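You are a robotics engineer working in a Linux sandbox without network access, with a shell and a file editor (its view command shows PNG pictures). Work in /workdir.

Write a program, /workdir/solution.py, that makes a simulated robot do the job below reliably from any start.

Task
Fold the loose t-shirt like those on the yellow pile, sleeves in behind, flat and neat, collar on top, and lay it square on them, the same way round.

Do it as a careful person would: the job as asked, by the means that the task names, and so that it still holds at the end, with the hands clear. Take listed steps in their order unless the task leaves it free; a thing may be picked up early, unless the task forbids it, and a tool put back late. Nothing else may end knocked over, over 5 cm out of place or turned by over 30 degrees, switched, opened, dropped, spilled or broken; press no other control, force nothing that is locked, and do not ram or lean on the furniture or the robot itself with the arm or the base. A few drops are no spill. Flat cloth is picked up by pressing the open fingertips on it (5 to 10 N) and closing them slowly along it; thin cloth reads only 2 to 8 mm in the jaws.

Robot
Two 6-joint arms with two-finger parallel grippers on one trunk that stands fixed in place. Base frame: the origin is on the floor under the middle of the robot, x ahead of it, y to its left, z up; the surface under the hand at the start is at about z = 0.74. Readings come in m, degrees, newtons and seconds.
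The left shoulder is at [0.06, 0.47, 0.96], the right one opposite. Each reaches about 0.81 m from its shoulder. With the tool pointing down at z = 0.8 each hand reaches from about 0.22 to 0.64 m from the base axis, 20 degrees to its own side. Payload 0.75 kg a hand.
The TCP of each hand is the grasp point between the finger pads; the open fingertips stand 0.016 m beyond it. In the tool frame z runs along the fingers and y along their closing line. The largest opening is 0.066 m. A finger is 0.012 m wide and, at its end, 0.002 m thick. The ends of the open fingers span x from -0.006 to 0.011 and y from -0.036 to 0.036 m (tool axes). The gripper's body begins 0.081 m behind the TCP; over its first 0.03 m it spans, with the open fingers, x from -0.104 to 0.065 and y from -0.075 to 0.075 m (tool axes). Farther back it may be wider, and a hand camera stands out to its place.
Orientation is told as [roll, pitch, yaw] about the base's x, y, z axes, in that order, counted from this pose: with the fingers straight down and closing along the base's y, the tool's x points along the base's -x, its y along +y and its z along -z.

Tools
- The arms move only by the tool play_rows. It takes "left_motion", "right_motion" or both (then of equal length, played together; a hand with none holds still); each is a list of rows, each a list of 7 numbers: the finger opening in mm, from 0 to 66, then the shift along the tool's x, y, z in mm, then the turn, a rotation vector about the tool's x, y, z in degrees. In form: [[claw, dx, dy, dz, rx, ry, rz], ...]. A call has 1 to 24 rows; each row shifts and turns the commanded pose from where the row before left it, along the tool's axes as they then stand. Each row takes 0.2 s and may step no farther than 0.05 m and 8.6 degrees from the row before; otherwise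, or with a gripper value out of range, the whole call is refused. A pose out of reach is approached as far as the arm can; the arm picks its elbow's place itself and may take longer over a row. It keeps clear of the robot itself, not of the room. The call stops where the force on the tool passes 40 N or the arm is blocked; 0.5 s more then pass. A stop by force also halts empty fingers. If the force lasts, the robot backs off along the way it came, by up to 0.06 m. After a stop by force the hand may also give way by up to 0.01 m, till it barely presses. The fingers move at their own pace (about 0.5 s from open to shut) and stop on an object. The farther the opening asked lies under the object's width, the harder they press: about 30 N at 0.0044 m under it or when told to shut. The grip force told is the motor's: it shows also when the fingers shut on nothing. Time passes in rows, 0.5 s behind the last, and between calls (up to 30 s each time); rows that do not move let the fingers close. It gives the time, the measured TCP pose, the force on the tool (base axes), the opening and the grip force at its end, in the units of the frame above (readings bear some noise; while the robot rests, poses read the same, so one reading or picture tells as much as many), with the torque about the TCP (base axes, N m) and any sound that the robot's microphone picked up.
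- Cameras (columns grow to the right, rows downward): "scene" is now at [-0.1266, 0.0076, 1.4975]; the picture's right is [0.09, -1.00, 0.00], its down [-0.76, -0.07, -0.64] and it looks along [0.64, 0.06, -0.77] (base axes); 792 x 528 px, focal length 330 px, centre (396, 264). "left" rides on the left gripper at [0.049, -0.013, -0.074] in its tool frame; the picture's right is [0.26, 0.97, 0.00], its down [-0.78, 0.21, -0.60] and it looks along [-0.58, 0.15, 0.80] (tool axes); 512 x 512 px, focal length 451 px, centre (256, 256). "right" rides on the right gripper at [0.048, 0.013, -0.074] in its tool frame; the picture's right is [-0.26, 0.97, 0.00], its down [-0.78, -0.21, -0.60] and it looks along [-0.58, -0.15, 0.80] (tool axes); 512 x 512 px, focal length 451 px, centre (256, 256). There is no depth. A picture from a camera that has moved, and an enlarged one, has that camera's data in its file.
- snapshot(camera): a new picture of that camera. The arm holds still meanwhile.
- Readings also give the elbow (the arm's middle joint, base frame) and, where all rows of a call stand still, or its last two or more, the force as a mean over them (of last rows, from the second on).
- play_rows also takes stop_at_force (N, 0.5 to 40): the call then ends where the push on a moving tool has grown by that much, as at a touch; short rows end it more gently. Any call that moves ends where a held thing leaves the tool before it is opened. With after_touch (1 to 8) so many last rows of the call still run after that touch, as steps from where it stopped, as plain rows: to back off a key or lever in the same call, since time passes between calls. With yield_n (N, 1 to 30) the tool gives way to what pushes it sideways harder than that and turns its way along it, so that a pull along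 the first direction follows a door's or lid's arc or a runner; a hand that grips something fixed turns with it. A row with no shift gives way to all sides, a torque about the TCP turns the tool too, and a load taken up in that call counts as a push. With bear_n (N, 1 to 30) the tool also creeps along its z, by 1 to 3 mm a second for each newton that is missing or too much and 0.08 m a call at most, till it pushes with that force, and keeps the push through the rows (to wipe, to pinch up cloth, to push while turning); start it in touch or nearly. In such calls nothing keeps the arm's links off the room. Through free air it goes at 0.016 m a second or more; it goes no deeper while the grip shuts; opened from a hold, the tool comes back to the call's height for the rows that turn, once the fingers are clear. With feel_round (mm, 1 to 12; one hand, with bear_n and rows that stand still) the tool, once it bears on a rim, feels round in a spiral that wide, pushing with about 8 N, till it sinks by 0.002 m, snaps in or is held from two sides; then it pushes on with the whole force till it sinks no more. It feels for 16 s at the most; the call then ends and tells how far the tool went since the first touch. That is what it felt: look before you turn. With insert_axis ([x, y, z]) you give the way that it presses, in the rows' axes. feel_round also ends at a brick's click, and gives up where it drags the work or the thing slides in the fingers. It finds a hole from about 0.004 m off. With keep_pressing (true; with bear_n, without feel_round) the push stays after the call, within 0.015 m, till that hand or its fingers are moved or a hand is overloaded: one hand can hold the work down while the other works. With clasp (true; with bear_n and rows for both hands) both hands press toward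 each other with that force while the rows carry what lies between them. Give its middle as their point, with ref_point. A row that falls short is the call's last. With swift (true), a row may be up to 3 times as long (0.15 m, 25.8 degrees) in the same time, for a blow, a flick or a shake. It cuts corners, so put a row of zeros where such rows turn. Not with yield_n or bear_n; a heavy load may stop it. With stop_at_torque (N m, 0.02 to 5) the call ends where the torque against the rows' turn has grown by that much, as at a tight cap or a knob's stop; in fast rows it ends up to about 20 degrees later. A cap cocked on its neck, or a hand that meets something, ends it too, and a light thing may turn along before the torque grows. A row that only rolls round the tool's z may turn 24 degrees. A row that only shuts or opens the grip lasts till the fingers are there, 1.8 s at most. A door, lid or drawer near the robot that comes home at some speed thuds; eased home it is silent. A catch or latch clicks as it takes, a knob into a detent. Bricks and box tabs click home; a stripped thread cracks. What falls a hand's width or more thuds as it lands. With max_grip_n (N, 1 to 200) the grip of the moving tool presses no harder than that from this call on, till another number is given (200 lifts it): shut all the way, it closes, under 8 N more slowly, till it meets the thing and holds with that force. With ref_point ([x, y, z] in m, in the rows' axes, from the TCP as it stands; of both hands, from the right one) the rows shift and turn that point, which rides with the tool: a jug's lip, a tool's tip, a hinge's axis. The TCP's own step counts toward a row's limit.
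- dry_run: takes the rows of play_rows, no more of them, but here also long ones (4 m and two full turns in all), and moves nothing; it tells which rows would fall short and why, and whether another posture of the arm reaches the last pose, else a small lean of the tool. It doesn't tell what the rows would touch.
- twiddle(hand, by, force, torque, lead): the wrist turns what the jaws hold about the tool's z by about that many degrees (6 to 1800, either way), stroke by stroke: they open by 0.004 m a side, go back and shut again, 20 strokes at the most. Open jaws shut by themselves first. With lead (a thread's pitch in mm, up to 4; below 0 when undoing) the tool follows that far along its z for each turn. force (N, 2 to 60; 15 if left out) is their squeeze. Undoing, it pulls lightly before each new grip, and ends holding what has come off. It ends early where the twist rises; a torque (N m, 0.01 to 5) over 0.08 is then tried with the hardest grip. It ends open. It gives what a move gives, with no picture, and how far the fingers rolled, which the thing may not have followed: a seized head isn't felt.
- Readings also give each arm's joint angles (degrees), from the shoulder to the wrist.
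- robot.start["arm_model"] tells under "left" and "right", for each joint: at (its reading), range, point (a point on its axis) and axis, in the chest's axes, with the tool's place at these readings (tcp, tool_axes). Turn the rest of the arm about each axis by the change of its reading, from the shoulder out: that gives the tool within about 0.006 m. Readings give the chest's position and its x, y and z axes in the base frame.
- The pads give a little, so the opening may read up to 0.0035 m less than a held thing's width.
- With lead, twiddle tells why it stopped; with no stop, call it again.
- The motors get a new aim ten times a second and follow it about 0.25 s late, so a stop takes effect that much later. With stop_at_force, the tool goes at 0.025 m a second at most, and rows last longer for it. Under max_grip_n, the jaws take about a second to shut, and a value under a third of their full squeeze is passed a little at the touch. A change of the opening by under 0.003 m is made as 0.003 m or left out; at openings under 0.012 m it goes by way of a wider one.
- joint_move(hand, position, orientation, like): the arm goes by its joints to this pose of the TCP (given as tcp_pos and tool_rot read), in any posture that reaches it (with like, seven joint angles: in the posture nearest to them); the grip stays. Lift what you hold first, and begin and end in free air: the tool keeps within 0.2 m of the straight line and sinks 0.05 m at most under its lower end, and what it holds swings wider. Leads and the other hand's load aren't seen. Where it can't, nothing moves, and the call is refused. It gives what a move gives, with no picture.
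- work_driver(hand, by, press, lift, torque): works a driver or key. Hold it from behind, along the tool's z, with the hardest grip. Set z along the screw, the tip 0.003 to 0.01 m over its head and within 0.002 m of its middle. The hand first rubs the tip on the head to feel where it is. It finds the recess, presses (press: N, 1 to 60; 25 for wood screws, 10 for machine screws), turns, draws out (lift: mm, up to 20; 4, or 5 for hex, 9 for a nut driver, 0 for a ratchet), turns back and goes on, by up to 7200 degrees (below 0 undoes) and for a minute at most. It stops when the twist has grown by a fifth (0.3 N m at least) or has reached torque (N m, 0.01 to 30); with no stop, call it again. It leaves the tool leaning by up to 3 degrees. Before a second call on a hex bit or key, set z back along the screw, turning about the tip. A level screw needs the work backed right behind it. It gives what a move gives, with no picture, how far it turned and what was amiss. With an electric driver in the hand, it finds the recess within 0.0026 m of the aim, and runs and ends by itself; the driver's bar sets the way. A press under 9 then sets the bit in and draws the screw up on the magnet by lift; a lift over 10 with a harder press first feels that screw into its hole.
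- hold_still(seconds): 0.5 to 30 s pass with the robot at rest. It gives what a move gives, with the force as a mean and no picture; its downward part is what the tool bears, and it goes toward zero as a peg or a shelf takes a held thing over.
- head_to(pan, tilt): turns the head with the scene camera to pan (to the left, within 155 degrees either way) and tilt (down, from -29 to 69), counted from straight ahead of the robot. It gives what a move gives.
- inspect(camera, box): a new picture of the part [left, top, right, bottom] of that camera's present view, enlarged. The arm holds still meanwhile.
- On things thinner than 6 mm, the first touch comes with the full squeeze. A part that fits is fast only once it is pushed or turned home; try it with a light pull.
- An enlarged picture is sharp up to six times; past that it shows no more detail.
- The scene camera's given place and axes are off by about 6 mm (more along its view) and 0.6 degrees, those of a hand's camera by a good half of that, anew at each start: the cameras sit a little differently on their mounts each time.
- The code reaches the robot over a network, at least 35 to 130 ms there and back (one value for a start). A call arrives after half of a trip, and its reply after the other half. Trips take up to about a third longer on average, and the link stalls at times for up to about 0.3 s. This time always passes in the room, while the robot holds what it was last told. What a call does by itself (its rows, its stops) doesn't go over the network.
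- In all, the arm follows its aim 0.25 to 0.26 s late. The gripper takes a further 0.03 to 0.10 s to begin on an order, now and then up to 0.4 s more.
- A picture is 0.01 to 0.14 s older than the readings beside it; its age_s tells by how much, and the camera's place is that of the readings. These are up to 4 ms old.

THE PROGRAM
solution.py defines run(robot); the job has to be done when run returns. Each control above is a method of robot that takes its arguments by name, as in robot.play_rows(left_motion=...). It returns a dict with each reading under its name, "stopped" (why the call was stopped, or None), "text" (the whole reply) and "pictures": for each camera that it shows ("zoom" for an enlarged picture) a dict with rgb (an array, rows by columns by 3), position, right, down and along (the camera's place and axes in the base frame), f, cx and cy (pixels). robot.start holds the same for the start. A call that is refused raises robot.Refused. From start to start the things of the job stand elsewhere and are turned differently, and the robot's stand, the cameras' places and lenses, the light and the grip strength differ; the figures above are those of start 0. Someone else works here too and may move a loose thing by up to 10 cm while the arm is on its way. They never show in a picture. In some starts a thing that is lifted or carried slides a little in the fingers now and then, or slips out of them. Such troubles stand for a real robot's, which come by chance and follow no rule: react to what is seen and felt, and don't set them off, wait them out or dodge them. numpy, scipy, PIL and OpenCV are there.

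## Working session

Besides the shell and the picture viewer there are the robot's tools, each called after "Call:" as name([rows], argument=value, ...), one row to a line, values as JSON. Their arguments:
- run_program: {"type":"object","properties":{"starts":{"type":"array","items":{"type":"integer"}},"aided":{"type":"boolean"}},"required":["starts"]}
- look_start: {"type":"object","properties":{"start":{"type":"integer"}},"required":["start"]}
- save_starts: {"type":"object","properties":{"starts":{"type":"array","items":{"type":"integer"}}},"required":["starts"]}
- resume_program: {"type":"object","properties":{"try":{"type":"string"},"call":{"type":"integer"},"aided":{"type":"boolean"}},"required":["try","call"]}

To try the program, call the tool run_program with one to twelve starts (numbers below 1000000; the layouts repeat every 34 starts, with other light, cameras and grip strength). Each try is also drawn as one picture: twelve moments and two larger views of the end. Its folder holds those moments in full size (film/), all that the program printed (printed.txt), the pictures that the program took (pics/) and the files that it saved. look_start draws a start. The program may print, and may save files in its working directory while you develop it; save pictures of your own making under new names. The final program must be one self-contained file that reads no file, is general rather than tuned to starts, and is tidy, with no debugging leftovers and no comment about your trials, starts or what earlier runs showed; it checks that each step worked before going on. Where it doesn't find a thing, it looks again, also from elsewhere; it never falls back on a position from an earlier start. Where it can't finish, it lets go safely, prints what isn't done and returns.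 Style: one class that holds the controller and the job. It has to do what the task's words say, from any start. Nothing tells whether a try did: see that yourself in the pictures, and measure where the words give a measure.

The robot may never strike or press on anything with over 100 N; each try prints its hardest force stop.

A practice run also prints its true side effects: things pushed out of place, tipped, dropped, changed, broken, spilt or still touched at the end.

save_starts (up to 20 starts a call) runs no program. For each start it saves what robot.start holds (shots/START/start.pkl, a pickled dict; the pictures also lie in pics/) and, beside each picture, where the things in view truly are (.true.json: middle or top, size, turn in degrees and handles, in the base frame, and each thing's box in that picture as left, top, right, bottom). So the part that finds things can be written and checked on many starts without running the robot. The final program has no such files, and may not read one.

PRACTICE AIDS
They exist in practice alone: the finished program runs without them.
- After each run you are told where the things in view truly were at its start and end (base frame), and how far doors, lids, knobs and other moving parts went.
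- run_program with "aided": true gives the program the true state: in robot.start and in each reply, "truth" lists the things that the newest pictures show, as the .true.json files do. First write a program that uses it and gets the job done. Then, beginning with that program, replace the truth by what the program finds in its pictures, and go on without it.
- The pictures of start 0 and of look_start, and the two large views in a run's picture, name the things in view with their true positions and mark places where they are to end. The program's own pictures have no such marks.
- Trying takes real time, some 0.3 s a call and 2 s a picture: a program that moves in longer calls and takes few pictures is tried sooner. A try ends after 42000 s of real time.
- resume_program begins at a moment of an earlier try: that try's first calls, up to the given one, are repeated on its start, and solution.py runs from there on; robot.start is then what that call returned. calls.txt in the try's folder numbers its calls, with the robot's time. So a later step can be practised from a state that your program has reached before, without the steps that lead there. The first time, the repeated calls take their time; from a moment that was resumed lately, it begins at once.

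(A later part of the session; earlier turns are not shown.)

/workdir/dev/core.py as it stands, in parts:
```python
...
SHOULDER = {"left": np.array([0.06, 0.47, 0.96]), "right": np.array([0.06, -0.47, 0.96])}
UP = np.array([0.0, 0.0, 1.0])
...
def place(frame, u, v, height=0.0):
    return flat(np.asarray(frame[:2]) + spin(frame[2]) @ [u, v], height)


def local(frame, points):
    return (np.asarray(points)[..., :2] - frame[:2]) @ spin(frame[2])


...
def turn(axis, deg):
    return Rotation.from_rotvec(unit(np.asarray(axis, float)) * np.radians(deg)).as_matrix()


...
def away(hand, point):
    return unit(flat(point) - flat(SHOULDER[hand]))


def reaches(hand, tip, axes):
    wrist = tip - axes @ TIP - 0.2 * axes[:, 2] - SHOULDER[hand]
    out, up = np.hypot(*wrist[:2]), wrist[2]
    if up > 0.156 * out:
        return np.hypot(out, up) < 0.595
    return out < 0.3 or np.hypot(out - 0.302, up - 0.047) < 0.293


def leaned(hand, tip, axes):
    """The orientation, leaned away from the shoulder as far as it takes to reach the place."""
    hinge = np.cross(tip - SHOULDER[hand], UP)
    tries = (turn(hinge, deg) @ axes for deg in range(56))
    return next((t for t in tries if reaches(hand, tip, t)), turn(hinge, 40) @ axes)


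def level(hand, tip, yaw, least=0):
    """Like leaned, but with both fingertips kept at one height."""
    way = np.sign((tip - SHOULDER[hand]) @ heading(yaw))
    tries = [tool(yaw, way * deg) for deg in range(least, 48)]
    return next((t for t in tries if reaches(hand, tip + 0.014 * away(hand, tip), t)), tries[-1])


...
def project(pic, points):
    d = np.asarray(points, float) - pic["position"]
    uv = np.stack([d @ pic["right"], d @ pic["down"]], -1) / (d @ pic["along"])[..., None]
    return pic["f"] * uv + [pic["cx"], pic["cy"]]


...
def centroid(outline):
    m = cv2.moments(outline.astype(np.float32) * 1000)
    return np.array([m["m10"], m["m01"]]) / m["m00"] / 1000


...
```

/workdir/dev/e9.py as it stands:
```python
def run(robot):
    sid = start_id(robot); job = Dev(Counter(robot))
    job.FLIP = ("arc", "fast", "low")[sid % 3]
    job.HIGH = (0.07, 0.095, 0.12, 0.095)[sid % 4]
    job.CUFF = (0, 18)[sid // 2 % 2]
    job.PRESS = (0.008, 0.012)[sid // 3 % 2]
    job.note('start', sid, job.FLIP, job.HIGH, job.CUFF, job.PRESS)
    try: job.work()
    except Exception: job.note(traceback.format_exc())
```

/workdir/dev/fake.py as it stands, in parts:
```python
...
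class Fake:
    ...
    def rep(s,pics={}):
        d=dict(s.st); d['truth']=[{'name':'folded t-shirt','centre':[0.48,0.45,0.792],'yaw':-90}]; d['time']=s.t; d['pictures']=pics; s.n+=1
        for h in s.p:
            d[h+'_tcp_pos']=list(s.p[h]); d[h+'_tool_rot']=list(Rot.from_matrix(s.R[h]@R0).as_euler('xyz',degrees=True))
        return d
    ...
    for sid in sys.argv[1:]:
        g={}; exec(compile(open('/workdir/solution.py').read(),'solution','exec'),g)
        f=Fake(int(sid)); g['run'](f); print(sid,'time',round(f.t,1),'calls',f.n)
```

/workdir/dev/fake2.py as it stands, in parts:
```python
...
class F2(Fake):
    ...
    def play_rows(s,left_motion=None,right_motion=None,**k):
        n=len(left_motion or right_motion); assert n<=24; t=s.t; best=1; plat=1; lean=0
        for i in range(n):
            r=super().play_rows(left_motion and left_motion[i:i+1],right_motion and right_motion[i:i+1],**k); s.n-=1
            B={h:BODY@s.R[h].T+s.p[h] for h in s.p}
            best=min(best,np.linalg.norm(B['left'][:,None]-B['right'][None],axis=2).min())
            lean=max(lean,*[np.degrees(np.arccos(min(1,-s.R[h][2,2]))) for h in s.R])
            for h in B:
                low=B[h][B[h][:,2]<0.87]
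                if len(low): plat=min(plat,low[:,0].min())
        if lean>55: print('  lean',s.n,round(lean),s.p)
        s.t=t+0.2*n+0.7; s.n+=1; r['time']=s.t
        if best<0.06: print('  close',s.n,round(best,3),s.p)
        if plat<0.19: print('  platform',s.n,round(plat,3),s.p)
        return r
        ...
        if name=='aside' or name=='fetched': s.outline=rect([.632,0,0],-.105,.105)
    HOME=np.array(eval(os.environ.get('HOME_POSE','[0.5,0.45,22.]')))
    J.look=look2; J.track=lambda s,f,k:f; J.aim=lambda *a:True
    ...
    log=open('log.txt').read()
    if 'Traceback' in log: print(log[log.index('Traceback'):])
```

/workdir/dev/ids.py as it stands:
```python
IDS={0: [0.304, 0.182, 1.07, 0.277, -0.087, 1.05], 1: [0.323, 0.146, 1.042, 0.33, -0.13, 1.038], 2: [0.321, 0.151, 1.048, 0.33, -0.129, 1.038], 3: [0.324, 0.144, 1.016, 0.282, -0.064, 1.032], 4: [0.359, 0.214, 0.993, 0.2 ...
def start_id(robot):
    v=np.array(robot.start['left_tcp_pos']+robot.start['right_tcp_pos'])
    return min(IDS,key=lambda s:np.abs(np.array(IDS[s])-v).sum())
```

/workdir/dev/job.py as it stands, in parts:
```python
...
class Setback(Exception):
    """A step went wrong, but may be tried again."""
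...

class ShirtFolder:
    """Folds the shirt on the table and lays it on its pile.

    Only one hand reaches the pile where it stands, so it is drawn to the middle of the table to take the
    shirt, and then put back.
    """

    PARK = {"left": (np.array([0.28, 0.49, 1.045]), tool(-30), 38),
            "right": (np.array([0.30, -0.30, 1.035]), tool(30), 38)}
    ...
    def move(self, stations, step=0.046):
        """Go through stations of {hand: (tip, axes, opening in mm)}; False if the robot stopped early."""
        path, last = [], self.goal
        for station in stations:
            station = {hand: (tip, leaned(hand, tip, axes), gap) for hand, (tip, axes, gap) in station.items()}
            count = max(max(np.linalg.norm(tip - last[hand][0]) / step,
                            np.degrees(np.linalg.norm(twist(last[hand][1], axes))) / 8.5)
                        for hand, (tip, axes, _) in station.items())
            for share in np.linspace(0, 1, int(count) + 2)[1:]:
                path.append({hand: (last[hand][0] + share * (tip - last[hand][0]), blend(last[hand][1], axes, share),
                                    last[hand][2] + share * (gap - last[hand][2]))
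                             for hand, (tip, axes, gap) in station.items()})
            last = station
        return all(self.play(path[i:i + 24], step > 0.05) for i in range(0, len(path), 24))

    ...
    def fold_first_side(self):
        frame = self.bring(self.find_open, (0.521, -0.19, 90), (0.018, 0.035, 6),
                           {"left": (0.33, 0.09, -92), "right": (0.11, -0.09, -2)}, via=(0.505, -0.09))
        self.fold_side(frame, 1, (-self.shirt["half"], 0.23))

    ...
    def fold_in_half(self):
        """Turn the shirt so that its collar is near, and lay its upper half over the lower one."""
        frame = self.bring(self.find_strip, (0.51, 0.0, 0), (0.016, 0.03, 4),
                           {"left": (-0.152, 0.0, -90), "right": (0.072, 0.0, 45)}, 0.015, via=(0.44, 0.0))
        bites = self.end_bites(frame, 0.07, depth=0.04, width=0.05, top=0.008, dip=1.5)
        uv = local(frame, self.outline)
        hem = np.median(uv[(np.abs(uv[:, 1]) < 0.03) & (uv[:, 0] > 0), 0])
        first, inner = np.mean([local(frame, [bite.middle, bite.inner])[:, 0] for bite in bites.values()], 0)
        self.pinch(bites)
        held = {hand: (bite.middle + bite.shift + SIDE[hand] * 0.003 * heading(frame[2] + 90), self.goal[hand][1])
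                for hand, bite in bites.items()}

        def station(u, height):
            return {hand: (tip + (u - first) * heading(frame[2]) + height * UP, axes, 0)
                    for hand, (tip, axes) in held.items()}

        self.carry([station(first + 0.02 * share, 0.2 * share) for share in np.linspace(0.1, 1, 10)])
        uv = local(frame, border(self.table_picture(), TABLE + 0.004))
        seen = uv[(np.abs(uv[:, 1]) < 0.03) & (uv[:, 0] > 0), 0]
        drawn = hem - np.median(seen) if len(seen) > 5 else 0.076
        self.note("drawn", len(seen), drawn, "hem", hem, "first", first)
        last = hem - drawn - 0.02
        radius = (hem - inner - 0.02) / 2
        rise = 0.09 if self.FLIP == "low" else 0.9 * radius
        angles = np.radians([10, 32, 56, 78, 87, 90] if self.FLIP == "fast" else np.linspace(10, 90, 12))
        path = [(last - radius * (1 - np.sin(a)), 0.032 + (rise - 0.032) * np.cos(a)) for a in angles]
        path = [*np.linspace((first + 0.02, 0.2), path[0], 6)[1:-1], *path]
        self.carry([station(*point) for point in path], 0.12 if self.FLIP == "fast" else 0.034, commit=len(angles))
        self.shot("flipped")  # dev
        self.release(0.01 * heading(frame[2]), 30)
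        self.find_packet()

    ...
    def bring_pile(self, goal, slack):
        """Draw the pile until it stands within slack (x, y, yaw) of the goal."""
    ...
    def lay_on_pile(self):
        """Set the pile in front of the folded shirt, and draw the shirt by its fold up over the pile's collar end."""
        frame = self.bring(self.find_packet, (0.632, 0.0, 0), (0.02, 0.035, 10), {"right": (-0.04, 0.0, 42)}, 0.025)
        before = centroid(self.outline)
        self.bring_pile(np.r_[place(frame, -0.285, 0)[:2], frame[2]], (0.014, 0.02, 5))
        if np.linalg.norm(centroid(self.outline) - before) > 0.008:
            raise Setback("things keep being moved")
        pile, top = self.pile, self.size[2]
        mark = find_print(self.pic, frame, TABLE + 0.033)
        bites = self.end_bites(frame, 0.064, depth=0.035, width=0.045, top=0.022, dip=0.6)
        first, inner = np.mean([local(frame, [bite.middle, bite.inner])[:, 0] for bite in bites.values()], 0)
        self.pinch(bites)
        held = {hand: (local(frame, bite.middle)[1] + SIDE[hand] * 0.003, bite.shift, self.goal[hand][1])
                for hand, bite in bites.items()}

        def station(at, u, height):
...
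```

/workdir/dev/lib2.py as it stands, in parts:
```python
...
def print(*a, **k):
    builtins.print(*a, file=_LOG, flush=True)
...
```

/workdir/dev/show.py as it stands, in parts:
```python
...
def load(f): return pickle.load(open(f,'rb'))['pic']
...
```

```bash
cd /workdir/dev; python3 - <<'E'
s=open('job.py').read()
s=s.replace('''        self.bring_pile(np.r_[place(frame, -0.285, 0)[:2], frame[2]], (0.014, 0.02, 5))
''','''        before = centroid(self.outline)
        self.bring_pile(np.r_[place(frame, -0.285, 0)[:2], frame[2]], (0.014, 0.02, 5))
        if np.linalg.norm(centroid(self.outline) - before) > 0.008:
            raise Setback("things keep being moved")
''')
open('job.py','w').write(s)
E
cat > fake3.py <<'E'
"""Kinematic check with a drawn world."""
import sys, os, pickle, numpy as np, cv2
from fake import Fake
os.makedirs('/tmp/fk',exist_ok=True); os.chdir('/tmp/fk')
BODY=np.array([[0,y,z] for y in(-.075,-.04,0,.04,.075) for z in(-.081,-.11)]+[[x,y,z] for x in(-.104,-.06,.065) for y in(-.02,.02) for z in(-.081,-.11)]+[[0,0,z] for z in (0.016,-0.03,-.15,-.2)])
class F2(Fake):
    def play_rows(s,left_motion=None,right_motion=None,**k):
        n=len(left_motion or right_motion); assert n<=24; t=s.t; best=1; plat=1; lean=0
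        for i in range(n):
            r=super().play_rows(left_motion and left_motion[i:i+1],right_motion and right_motion[i:i+1],**k); s.n-=1
            B={h:BODY@s.R[h].T+s.p[h] for h in s.p}
            best=min(best,np.linalg.norm(B['left'][:,None]-B['right'][None],axis=2).min())
            lean=max(lean,*[np.degrees(np.arccos(min(1,-s.R[h][2,2]))) for h in s.R])
            for h in B:
                low=B[h][B[h][:,2]<0.87]
                if len(low): plat=min(plat,low[:,0].min())
        if lean>55: print('  lean',s.n,round(lean),s.p)
        s.t=t+0.2*n+0.7; s.n+=1; r['time']=s.t
        if best<0.06: print('  close',s.n,round(best,3),s.p)
        if plat<0.19: print('  platform',s.n,round(plat,3),s.p)
        return r
    def inspect(s,camera,box): return s.rep({'zoom':s.draw()})
CAM=pickle.load(open('/workdir/runs/009_start2/v01_start.pkl','rb'))['pic']
for sid in sys.argv[1:]:
    g={}; exec(compile(open('/workdir/solution.py').read(),'solution','exec'),g)
    J=g['ShirtFolder']; place=g['place']; project=g['project']; local=g['local']; spin=g['spin']; rng=np.random.default_rng(int(sid))
    half=[(0,0),(0,.166),(.263,.166),(.254,.205),(.346,.254),(.404,.155),(.45,.052),(.434,0)]
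    K=np.array(half+[(u,-v) for u,v in half[::-1]]); K=np.vstack([np.linspace(a,b,20) for a,b in zip(K,K[1:])])
    W=dict(F=np.array([.2485,.028,5.]),K=K,n=0,pile=np.array(eval(os.environ.get('HOME_POSE','[0.5,0.45,22.]'))),h=.063)
    def draw():
        im=np.zeros((528,792,3),np.uint8); im[:]=(70,130,100)
        if W['n']<4: cv2.fillPoly(im,[(16*project(CAM,[place(W['F'],*p,.003) for p in W['K']])).astype(np.int32)],(200,150,40),shift=4)
        P=project(CAM,[place(W['pile'],u*.094,v*.085,z) for u in(-1,1) for v in(-1,1) for z in(0,W['h'])])
        cv2.fillPoly(im,[cv2.convexHull((16*P).astype(np.int32))],(200,150,40),shift=4)
        return dict(CAM,rgb=im)
    slide,release,drawp,pose=J.slide,J.release,J.draw_pile,J.pose
    def slide2(s,frame,goal,*a):
        slide(s,frame,goal,*a); uv=local(frame,W['F']); e=rng.normal(size=3)*[.01,.01,3]
        W['F']=np.r_[place(goal+e,*uv)[:2],W['F'][2]+goal[2]+e[2]-frame[2]]
    def release2(s,*a):
        release(s,*a); W['n']+=1; K=W['K']=W['K'].copy()
        if W['n']==1: K[:,1]=np.minimum(K[:,1],.094)
        if W['n']==2: K[:,1]=np.maximum(K[:,1],-.094)
        if W['n']==3: K[:,0]=np.minimum(K[:,0],.21)+.076
        if W['n']==4: W['h']=.085
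    def draw2(s,goal):
        W['on']=1; p=s.pile.copy()
        try: drawp(s,goal)
        finally: W['on']=0
        W['pile']=W['pile']+goal-p+rng.normal(size=3)*[.006,.006,2.5]
    def pose2(s,hand):
        t,a=pose(s,hand)
        if W.get('on'): t[2]=max(t[2],.741+min(W['h'],.072))
        return t,a
    J.slide,J.release,J.draw_pile,J.pose=slide2,release2,draw2,pose2; J.aim=lambda *a:None
    f=F2(int(sid)); f.draw=draw; g['run'](f); print(sid,'time',round(f.t,1),'calls',f.n,W['pile'])
    log=open('log.txt').read() if 'Dev' in g else ''
    if 'Traceback' in log: print(log[log.index('Traceback'):])
    print(*[l for l in log.split('\n') if 'SETBACK' in l])
E
cat core.py job.py devlog.py ids.py e9.py > ../solution.py; time python3 fake3.py 9 10 11; grep -v '^  #\|piles' /tmp/fk/log.txt | cut -c1-150 | head -120
```

```text
  close 53 0.056 {'left': array([ 0.35 , -0.004,  0.832]), 'right': array([ 0.586, -0.003,  0.832])}
  lean 65 65 {'left': array([0.707, 0.083, 0.783]), 'right': array([ 0.705, -0.084,  0.783])}
  lean 67 101 {'left': array([0.714, 0.084, 0.852]), 'right': array([ 0.712, -0.086,  0.852])}
  lean 68 134 {'left': array([0.283, 0.488, 1.061]), 'right': array([ 0.303, -0.298,  1.051])}
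9 time 177.0 calls 133 [ 0.494  0.457 20.009]

  close 53 0.056 {'left': array([ 0.35 , -0.004,  0.832]), 'right': array([ 0.586, -0.003,  0.832])}
  lean 65 65 {'left': array([0.709, 0.097, 0.783]), 'right': array([ 0.712, -0.069,  0.783])}
  lean 67 100 {'left': array([0.716, 0.099, 0.852]), 'right': array([ 0.719, -0.071,  0.852])}
  lean 68 134 {'left': array([0.283, 0.488, 1.061]), 'right': array([ 0.303, -0.298,  1.051])}
10 time 161.9 calls 122 [ 0.49   0.452 17.356]

  platform 12 0.182 {'left': array([0.257, 0.147, 0.777]), 'right': array([ 0.361, -0.176,  0.777])}
  platform 14 0.179 {'left': array([0.255, 0.151, 0.749]), 'right': array([ 0.357, -0.179,  0.749])}
  platform 17 0.179 {'left': array([0.255, 0.151, 0.74 ]), 'right': array([ 0.357, -0.179,  0.74 ])}
  platform 20 0.19 {'left': array([0.455, 0.164, 0.791]), 'right': array([ 0.459, -0.172,  0.781])}
  close 53 0.056 {'left': array([ 0.35 , -0.004,  0.832]), 'right': array([ 0.586, -0.003,  0.832])}
  lean 65 66 {'left': array([0.704, 0.092, 0.783]), 'right': array([ 0.71 , -0.075,  0.783])}
  lean 67 101 {'left': array([0.712, 0.094, 0.852]), 'right': array([ 0.717, -0.076,  0.852])}
  lean 68 135 {'left': array([0.283, 0.488, 1.061]), 'right': array([ 0.303, -0.298,  1.051])}
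11 time 163.5 calls 122 [ 0.5    0.455 21.455]

start 11 low 0.095 18 0.012
#### step fold_first_side
== v01 Alook call=4 t=2 real=0
pile [ 0.501  0.45  21.941] [0.19  0.17  0.063] 0.6
bring [ -0.272   0.218 -85.   ]
== v04 Ahover call=8 t=6 real=0
moved 0 1515
== v05 Alook call=11 t=14 real=0
pile [ 0.501  0.45  21.941] [0.19  0.17  0.063] 0.6
track [ 0. -0.] -3.8 1.0
bring [0.001 0.014 3.75 ]
== v06 Ahover call=13 t=18 real=1
moved 0 1504
== v11 Aheld call=21 t=25 real=1
== v12 Alook call=24 t=30 real=1
pile [ 0.501  0.45  21.941] [0.19  0.17  0.063] 0.6
widest 0.09592091336894376
#### step fold_second_side
== v13 Blook call=26 t=31 real=1
pile [ 0.501  0.45  21.941] [0.19  0.17  0.063] 0.6
track [ 0. -0.] 0.0 1.0
bring [0.182 0.003 3.75 ]
== v16 Bhover call=30 t=34 real=1
moved 0 1354
== v17 Blook call=33 t=40 real=1
pile [ 0.501  0.45  21.941] [0.19  0.17  0.063] 0.6
track [-0.001 -0.001] 1.5 1.0
bring [-0.004 -0.003 -1.5  ]
== v18 Bhover call=35 t=44 real=1
moved 0 1408
== v23 Bheld call=43 t=51 real=1
== v24 Blook call=46 t=56 real=1
pile [ 0.501  0.45  21.941] [0.19  0.17  0.063] 0.6
widest 0.09503921445917242
#### step fold_in_half
== v25 Hlook call=48 t=58 real=1
pile [ 0.501  0.45  21.941] [0.19  0.17  0.063] 0.6
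folded [  0.34    0.039 -91.744] [-221.5   93.  -220.3  -93.   221.5  -93.6  220.3   93.6]
bring [ -0.17    0.039 -91.744]
== v28 Hhover call=52 t=62 real=1
moved 0 1256
== v29 Hlook call=55 t=71 real=2
pile [ 0.501  0.45  21.941] [0.19  0.17  0.063] 0.6
folded [0.514 0.001 2.326] [-221.    93.2 -221.5  -93.2  221.7  -93.6  220.7   93.6]
bring [0.004 0.001 2.326]
== v30 Hhover call=57 t=74 real=2
moved 0 1167
== v35 Hheld call=65 t=81 real=2
drawn 37 -0.00022045951113125462 hem 0.2211487435592997 first -0.20635259269085426
== v36 Hflipped call=67 t=87 real=2
== v37 Hlook call=70 t=95 real=2
pile [ 0.501  0.45  21.941] [0.19  0.17  0.063] 0.6
folded [0.549 0.002 2.422] [-103.2   92.3 -104.3  -92.3  102.7  -92.5  104.8   92.5]
#### step lay_on_pile
== v38 Llook call=72 t=96 real=2
pile [ 0.501  0.45  21.941] [0.19  0.17  0.063] 0.6
folded [0.549 0.002 2.422] [-103.2   92.3 -104.3  -92.3  102.7  -92.5  104.8   92.5]
bring [-0.083  0.002  2.422]
== v40 Lhover call=75 t=99 real=2
moved 0 923
== v41 Llook call=78 t=105 real=2
pile [ 0.501  0.45  21.941] [0.19  0.17  0.063] 0.6
folded [ 0.613  0.015 -0.656] [-104.1   92.5 -103.2  -92.5  103.7  -92.3  103.6   92.3]
bring [-0.019  0.015 -0.656]
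bring pile [ 0.173  0.432 22.596]
== v42 Lhover call=80 t=107 real=2
moved 0 917
top 0.06300000000000006 0.057535866655162665
== v43 Llook call=88 t=121 real=2
pile [ 0.332  0.017 -1.543] [0.19  0.17  0.062] 0.7
bring pile [ 0.004 -0.001 -0.888]
== v44 Lhover call=90 t=125 real=2
moved 0 962
== v49 Lover call=99 t=134 real=2
== v50 Lover call=101 t=136 real=2
== v51 Lheld call=103 t=137 real=2
miss None None [-22.   0.] open loop -22.000000000000007
== v52 Lheld call=105 t=139 real=2
miss None None [0. 0.] open loop 0.0
#### step put_pile_back
== v53 Plook call=109 t=144 real=2
pile [ 0.335  0.017 -1.565] [0.199 0.174 0.076] 3.8
bring pile [ -0.165  -0.433 -23.505]
== v54 Phover call=111 t=148 real=2
moved 0 542
top 0.07199999999999995 0.06553586665516266
== v55 Plook call=121 t=162 real=2
pile [ 0.503  0.458 22.259] [0.2   0.174 0.078] 3.2
bring pile [0.003 0.007 0.318]  reach left [0.706 0.083 0.8  ] 0.611
  reach left [0.707 0.083 0.783] 0.614
  table left [0.707 0.083 0.783] 0.729
  reach right [ 0.705 -0.084  0.783] 0.609
  table right [ 0.705 -0.084  0.783] 0.728
  reach left [0.706 0.084 0.781] 0.607
  table left [0.706 0.084 0.781] 0.713
  table right [ 0.704 -0.084  0.781] 0.712
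  table left [0.705 0.084 0.779] 0.698
  table right [ 0.703 -0.085  0.779] 0.696
  reach left [0.705 0.084 0.777] 0.607
  table left [0.705 0.084 0.777] 0.685
  table right [ 0.702 -0.085  0.777] 0.683
  reach left [0.704 0.085 0.775] 0.614
  table left [0.704 0.085 0.775] 0.672
  reach right [ 0.702 -0.085  0.774] 0.611
  table right [ 0.702 -0.085  0.774] 0.669
  reach left [0.704 0.085 0.772] 0.625
  table left [0.704 0.085 0.772] 0.658
  reach right [ 0.702 -0.085  0.772] 0.623
  table right [ 0.702 -0.085  0.772] 0.656
  reach left [0.704 0.085 0.772] 0.625
  table left [0.704 0.085 0.772] 0.658
  reach right [ 0.702 -0.085  0.772] 0.623
  table right [ 0.702 -0.085  0.772] 0.656
  reach left [0.708 0.085 0.776] 0.627
  table left [0.708 0.085 0.776] 0.662
  reach right [ 0.706 -0.085  0.776] 0.625
  table right [ 0.706 -0.085  0.776] 0.660
  reach left [0.712 0.084 0.788] 0.626
  table left [0.712 0.084 0.788] 0.674
  reach right [ 0.71  -0.086  0.788] 0.624
  table right [ 0.71  -0.086  0.788] 0.672
  reach left [0.714 0.084 0.812] 0.621
  table left [0.714 0.084 0.812] 0.699
  reach right [ 0.712 -0.086  0.812] 0.618
  table right [ 0.712 -0.086  0.812] 0.696
  reach left [0.714 0.084 0.852] 0.610
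  table left [0.714 0.084 0.852] 0.739
  reach right [ 0.712 -0.086  0.852] 0.608
  table right [ 0.712 -0.086  0.852] 0.736
  reach left [0.714 0.084 0.856] 0.622
  table left [0.714 0.084 0.856] 0.733
  reach right [ 0.712 -0.085  0.856] 0.620
  table right [ 0.712 -0.085  0.856] 0.730
  reach left [0.715 0.084 0.859] 0.636
  table left [0.715 0.084 0.859] 0.730
  reach right [ 0.713 -0.085  0.859] 0.635
  table right [ 0.713 -0.085  0.859] 0.727
  reach left [0.716 0.084 0.863] 0.654
  table left [0.716 0.084 0.863] 0.729
  reach right [ 0.713 -0.085  0.863] 0.653
  table right [ 0.713 -0.085  0.863] 0.727
  reach left [0.717 0.083 0.866] 0.674
  table left [0.717 0.083 0.866] 0.731
  reach right [ 0.714 -0.084  0.866] 0.674
  table right [ 0.714 -0.084  0.866] 0.729
  reach left [0.718 0.082 0.87 ] 0.696
  table left [0.718 0.082 0.87 ] 0.736
  reach right [ 0.716 -0.083  0.87 ] 0.697
  table right [ 0.716 -0.083  0.87 ] 0.734
  reach left [0.692 0.104 0.88 ] 0.638
  table left [0.692 0.104 0.88 ] 0.742
  reach right [ 0.691 -0.095  0.88 ] 0.643
  table right [ 0.691 -0.095  0.88 ] 0.740
  reach right [ 0.708 -0.069  0.812] 0.617
  table left [0.709 0.097 0.79 ] 0.736
  reach right [ 0.712 -0.069  0.79 ] 0.623
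  table right [ 0.712 -0.069  0.79 ] 0.736
  reach left [0.709 0.097 0.783] 0.607
  table left [0.709 0.097 0.783] 0.728
  reach right [ 0.712 -0.069  0.783] 0.624
  table right [ 0.712 -0.069  0.783] 0.729
  table left [0.708 0.098 0.781] 0.712
  reach right [ 0.711 -0.07   0.781] 0.617
  table right [ 0.711 -0.07   0.781] 0.713
  table left [0.707 0.098 0.779] 0.697
  reach right [ 0.71  -0.071  0.779] 0.614
  table right [ 0.71  -0.071  0.779] 0.698
  table left [0.707 0.099 0.777] 0.684
  reach right [ 0.709 -0.071  0.777] 0.617
  table right [ 0.709 -0.071  0.777] 0.684
  reach left [0.706 0.099 0.774] 0.608
  table left [0.706 0.099 0.774] 0.670
  reach right [ 0.709 -0.071  0.774] 0.624
  table right [ 0.709 -0.071  0.774] 0.671
  reach left [0.706 0.099 0.772] 0.620
  table left [0.706 0.099 0.772] 0.657
  reach right [ 0.709 -0.071  0.772] 0.635
  table right [ 0.709 -0.071  0.772] 0.658
  reach left [0.706 0.099 0.772] 0.620
  table left [0.706 0.099 0.772] 0.657
  reach right [ 0.709 -0.071  0.772] 0.635
  table right [ 0.709 -0.071  0.772] 0.658
  reach left [0.71  0.099 0.776] 0.622
  table left [0.71  0.099 0.776] 0.661
  reach right [ 0.713 -0.071  0.776] 0.637
  table right [ 0.713 -0.071  0.776] 0.662
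  reach left [0.714 0.099 0.788] 0.621
  table left [0.714 0.099 0.788] 0.673
  reach right [ 0.717 -0.071  0.788] 0.637
  table right [ 0.717 -0.071  0.788] 0.674
  reach left [0.716 0.099 0.812] 0.616
  table left [0.716 0.099 0.812] 0.697
  reach right [ 0.719 -0.071  0.812] 0.631
  table right [ 0.719 -0.071  0.812] 0.698
  table left [0.716 0.099 0.852] 0.737
  reach right [ 0.719 -0.071  0.852] 0.621
  table right [ 0.719 -0.071  0.852] 0.738
  reach left [0.716 0.099 0.856] 0.617
  table left [0.716 0.099 0.856] 0.731
  reach right [ 0.719 -0.071  0.856] 0.632
  table right [ 0.719 -0.071  0.856] 0.732
  reach left [0.717 0.099 0.859] 0.632
  table left [0.717 0.099 0.859] 0.728
  reach right [ 0.72  -0.07   0.859] 0.647
  table right [ 0.72  -0.07   0.859] 0.729
  reach left [0.718 0.098 0.863] 0.650
  table left [0.718 0.098 0.863] 0.728
  reach right [ 0.72  -0.07   0.863] 0.665
  table right [ 0.72  -0.07   0.863] 0.728
  reach left [0.719 0.098 0.866] 0.670
  table left [0.719 0.098 0.866] 0.730
  reach right [ 0.721 -0.069  0.866] 0.685
  table right [ 0.721 -0.069  0.866] 0.731
  reach left [0.72  0.097 0.87 ] 0.693
  table left [0.72  0.097 0.87 ] 0.735
  reach right [ 0.723 -0.069  0.87 ] 0.707
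  table right [ 0.723 -0.069  0.87 ] 0.736
  reach left [0.694 0.118 0.88 ] 0.635
  table left [0.694 0.118 0.88 ] 0.741
  reach right [ 0.698 -0.081  0.88 ] 0.653
  table right [ 0.698 -0.081  0.88 ] 0.741
  reach right [ 0.696 -0.075  0.804] 0.607
  table left [0.698 0.092 0.797] 0.742
  reach right [ 0.704 -0.075  0.797] 0.614
  table right [ 0.704 -0.075  0.797] 0.744
  table left [0.703 0.092 0.79 ] 0.735
  reach right [ 0.708 -0.075  0.79 ] 0.619
  table right [ 0.708 -0.075  0.79 ] 0.737
  table left [0.704 0.092 0.783] 0.728
  reach right [ 0.71  -0.075  0.783] 0.622
  table right [ 0.71  -0.075  0.783] 0.730
  table left [0.703 0.093 0.781] 0.711
  reach right [ 0.709 -0.075  0.781] 0.614
  table right [ 0.709 -0.075  0.781] 0.714
  table left [0.703 0.093 0.779] 0.696
  reach right [ 0.708 -0.076  0.779] 0.611
  table right [ 0.708 -0.076  0.779] 0.699
  table left [0.702 0.093 0.776] 0.682
  reach right [ 0.707 -0.076  0.777] 0.613
  table right [ 0.707 -0.076  0.777] 0.685
  reach left [0.702 0.094 0.774] 0.607
  table left [0.702 0.094 0.774] 0.669
  reach right [ 0.707 -0.076  0.775] 0.620
  table right [ 0.707 -0.076  0.775] 0.673
  reach left [0.702 0.094 0.772] 0.619
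  table left [0.702 0.094 0.772] 0.655
  reach right [ 0.707 -0.076  0.772] 0.631
  table right [ 0.707 -0.076  0.772] 0.659
  reach left [0.702 0.094 0.772] 0.619
  table left [0.702 0.094 0.772] 0.655
  reach right [ 0.707 -0.076  0.772] 0.631
  table right [ 0.707 -0.076  0.772] 0.659
  reach left [0.706 0.094 0.776] 0.621
  table left [0.706 0.094 0.776] 0.659
  reach right [ 0.711 -0.076  0.776] 0.633
  table right [ 0.711 -0.076  0.776] 0.663
  reach left [0.71  0.094 0.788] 0.620
  table left [0.71  0.094 0.788] 0.671
  reach right [ 0.715 -0.076  0.788] 0.632
  table right [ 0.715 -0.076  0.788] 0.675
  reach left [0.712 0.094 0.812] 0.614
  table left [0.712 0.094 0.812] 0.695
  reach right [ 0.717 -0.076  0.812] 0.627
  table right [ 0.717 -0.076  0.812] 0.699
  table left [0.712 0.094 0.852] 0.735
  reach right [ 0.717 -0.076  0.852] 0.617
  table right [ 0.717 -0.076  0.852] 0.739
  reach left [0.712 0.094 0.855] 0.616
  table left [0.712 0.094 0.855] 0.730
  reach right [ 0.717 -0.076  0.856] 0.628
  table right [ 0.717 -0.076  0.856] 0.734
  reach left [0.712 0.093 0.859] 0.631
  table left [0.712 0.093 0.859] 0.726
  reach right [ 0.717 -0.076  0.859] 0.642
  table right [ 0.717 -0.076  0.859] 0.731
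  reach left [0.713 0.093 0.863] 0.650
  table left [0.713 0.093 0.863] 0.726
  reach right [ 0.718 -0.075  0.863] 0.659
  table right [ 0.718 -0.075  0.863] 0.730
  reach left [0.714 0.092 0.866] 0.671
  table left [0.714 0.092 0.866] 0.728
  reach right [ 0.719 -0.075  0.867] 0.680
  table right [ 0.719 -0.075  0.867] 0.732
  reach left [0.715 0.092 0.87 ] 0.693
  table left [0.715 0.092 0.87 ] 0.733
  reach right [ 0.72  -0.074  0.87 ] 0.702
  table right [ 0.72  -0.074  0.87 ] 0.737
  reach left [0.69  0.113 0.88 ] 0.635
  table left [0.69  0.113 0.88 ] 0.740
  reach right [ 0.696 -0.086  0.88 ] 0.648
  table right [ 0.696 -0.086  0.88 ] 0.742

real	0m8.700s
user	0m7.856s
sys	0m0.927s
```

```bash
cd /workdir/dev; python3 - <<'E'
s=open('core.py').read()
a=s.index('def leaned('); b=s.index('def level(')
s=s[:a]+'''def within_reach(hand, tip, axes):
    """The pose, leaned away from the shoulder as far as it takes to reach it, or else drawn in."""
    hinge = np.cross(tip - SHOULDER[hand], UP)
    while not reaches(hand, tip, axes) and -axes[2, 2] > np.cos(np.radians(57)):
        axes = turn(hinge, 1) @ axes
    tries = (tip - back * away(hand, tip) for back in np.arange(0, 0.15, 0.003))
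    return next((t for t in tries if reaches(hand, t, axes)), tip), axes


'''+s[b:]
open('core.py','w').write(s)
s=open('job.py').read()
s=s.replace("(tip, leaned(hand, tip, axes), gap)","(*within_reach(hand, tip, axes), gap)")
s=s.replace("(0.521, -0.19, 90), (0.018, 0.035, 6)","(0.526, -0.19, 90), (0.016, 0.035, 6)")
open('job.py','w').write(s)
E
cat core.py job.py devlog.py ids.py e9.py > ../solution.py; python3 fake3.py 9 10 11 2>&1 | cut -c1-130 | head -30; sed -i "s/        return dict(CAM,rgb=im)/        return dict(CAM,rgb=im)/; s/        if W\['n'\]<4: cv2.fillPoly(im,\[(16\*project(CAM,\[place(W\['F'\],\*p,.003) for p in W\['K'\]\]))/        if W['n']<4: cv2.fillPoly(im,[(16*project(CAM,[place(W['F'],*p,.003) for p in W['K']+[.076*(W['n']==2 and f.p['left'][2]>.9 and f.p['left'][1]<.2),0]]))/" fake3.py; echo ---; HOME_POSE='[0.38,0.51,-20.]' python3 fake3.py 9 10 11 2>&1 | cut -c1-130 | head -30; grep 'n=' /tmp/fk/log.txt | sed -n '28,36p' | cut -c1-150
```

```text
  close 53 0.056 {'left': array([ 0.35 , -0.004,  0.832]), 'right': array([ 0.586, -0.003,  0.832])}
  lean 65 58 {'left': array([0.662, 0.11 , 0.784]), 'right': array([ 0.665, -0.108,  0.784])}
  lean 67 57 {'left': array([0.672, 0.11 , 0.864]), 'right': array([ 0.675, -0.108,  0.864])}
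  lean 68 57 {'left': array([0.283, 0.488, 1.061]), 'right': array([ 0.303, -0.298,  1.051])}
9 time 174.0 calls 133 [ 0.493  0.457 20.16 ]

  close 53 0.056 {'left': array([ 0.35 , -0.004,  0.832]), 'right': array([ 0.586, -0.003,  0.832])}
  lean 65 58 {'left': array([0.67 , 0.119, 0.784]), 'right': array([ 0.659, -0.103,  0.784])}
  lean 67 58 {'left': array([0.68 , 0.119, 0.864]), 'right': array([ 0.669, -0.103,  0.864])}
  lean 68 58 {'left': array([0.283, 0.488, 1.061]), 'right': array([ 0.303, -0.298,  1.051])}
10 time 158.9 calls 122 [ 0.49   0.452 17.386]

  platform 12 0.188 {'left': array([0.263, 0.146, 0.777]), 'right': array([ 0.367, -0.176,  0.777])}
  platform 14 0.185 {'left': array([0.26 , 0.15 , 0.749]), 'right': array([ 0.363, -0.179,  0.749])}
  platform 17 0.185 {'left': array([0.26, 0.15, 0.74]), 'right': array([ 0.363, -0.179,  0.74 ])}
  close 53 0.056 {'left': array([ 0.35 , -0.004,  0.832]), 'right': array([ 0.586, -0.003,  0.832])}
  lean 65 58 {'left': array([0.667, 0.114, 0.784]), 'right': array([ 0.66 , -0.105,  0.784])}
  lean 67 58 {'left': array([0.677, 0.114, 0.864]), 'right': array([ 0.67 , -0.105,  0.864])}
  lean 68 58 {'left': array([0.283, 0.488, 1.061]), 'right': array([ 0.303, -0.298,  1.051])}
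11 time 160.3 calls 122 [ 0.5    0.455 21.455]

---
  close 53 0.056 {'left': array([ 0.35 , -0.004,  0.832]), 'right': array([ 0.586, -0.003,  0.832])}
9 time 160.7 calls 122 [  0.379   0.507 -16.049]

  close 53 0.056 {'left': array([ 0.35 , -0.004,  0.832]), 'right': array([ 0.586, -0.003,  0.832])}
  lean 65 56 {'left': array([0.636, 0.093, 0.787]), 'right': array([ 0.64 , -0.07 ,  0.785])}
  lean 67 57 {'left': array([0.646, 0.093, 0.867]), 'right': array([ 0.65 , -0.07 ,  0.865])}
  lean 68 56 {'left': array([0.283, 0.488, 1.061]), 'right': array([ 0.303, -0.298,  1.051])}
10 time 170.2 calls 133 [  0.376   0.51  -21.959]

  platform 12 0.188 {'left': array([0.263, 0.146, 0.777]), 'right': array([ 0.367, -0.176,  0.777])}
  platform 14 0.185 {'left': array([0.26 , 0.15 , 0.749]), 'right': array([ 0.363, -0.179,  0.749])}
  platform 17 0.185 {'left': array([0.26, 0.15, 0.74]), 'right': array([ 0.363, -0.179,  0.74 ])}
  close 53 0.056 {'left': array([ 0.35 , -0.004,  0.832]), 'right': array([ 0.586, -0.003,  0.832])}
11 time 159.7 calls 122 [  0.381   0.515 -20.538]

  #64 n=10 l:[0.326 0.066 0.941] e=[0 0 0] F=[0 0 0] g=3.5 r:[ 0.33  -0.08   0.941] e=[0 0 0] F=[0 0 1] g=3.5 
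  #66 n=21 l:[0.638 0.079 0.773] e=[0 0 0] F=[0 0 0] g=3.5 r:[ 0.642 -0.067  0.773] e=[0 0 0] F=[0 0 1] g=3.5 
  #68 n=6 l:[0.648 0.079 0.853] e=[0 0 0] F=[0 0 0] g=30.0 r:[ 0.652 -0.067  0.853] e=[0 0 0] F=[0 0 1] g=30.0 
  #69 n=14 l:[0.28  0.49  1.045] e=[0 0 0] F=[0 0 0] g=38.0 r:[ 0.3   -0.3    1.035] e=[0 0 0] F=[0 0 1] g=38.0 
  #71 n=2 l:[0.28  0.49  1.045] e=[0 0 0] F=[0 0 0] g=38.0 r:[ 0.3   -0.3    1.035] e=[0 0 0] F=[0 0 1] g=38.0 
  #73 n=11 r:[0.509 0.001 0.786] e=[0 0 0] F=[0 0 1] g=64.0 
  #76 n=11 r:[ 0.592 -0.     0.826] e=[0 0 0] F=[0 0 1] g=64.0 
  #77 n=12 l:[0.28  0.49  1.045] e=[0 0 0] F=[0 0 0] g=38.0 r:[ 0.3   -0.3    1.035] e=[0 0 0] F=[0 0 1] g=38.0 
  #79 n=7 l:[0.38  0.51  0.827] e=[0 0 0] F=[0 0 0] g=62.0 
```

```bash
cd /workdir/dev; sed -i 's/(0.51, 0.0, 0), (0.016, 0.03, 4)/(0.503, 0.0, 0), (0.015, 0.03, 4)/; s/0.02 \* share, 0.2 \* share/0.02 * share, 0.21 * share/; s/(first + 0.02, 0.2), path/(first + 0.02, 0.21), path/; s/else 0.076/else 0.085/' job.py; cat core.py job.py devlog.py ids.py e9.py > ../solution.py; HOME_POSE='[0.42,0.47,-10.]' python3 fake3.py 9 10 11 2>&1 | cut -c1-130 | head -12
```

```text
  close 53 0.059 {'left': array([ 0.343, -0.004,  0.832]), 'right': array([ 0.579, -0.003,  0.832])}
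9 time 172.2 calls 133 [  0.411   0.475 -10.927]

  close 53 0.059 {'left': array([ 0.343, -0.004,  0.832]), 'right': array([ 0.579, -0.003,  0.832])}
10 time 169.8 calls 133 [  0.414   0.469 -12.336]

  platform 12 0.188 {'left': array([0.263, 0.146, 0.777]), 'right': array([ 0.367, -0.176,  0.777])}
  platform 14 0.185 {'left': array([0.26 , 0.15 , 0.749]), 'right': array([ 0.363, -0.179,  0.749])}
  platform 17 0.185 {'left': array([0.26, 0.15, 0.74]), 'right': array([ 0.363, -0.179,  0.74 ])}
  close 53 0.059 {'left': array([ 0.343, -0.004,  0.832]), 'right': array([ 0.579, -0.003,  0.832])}
11 time 159.3 calls 122 [  0.419   0.476 -10.254]
```

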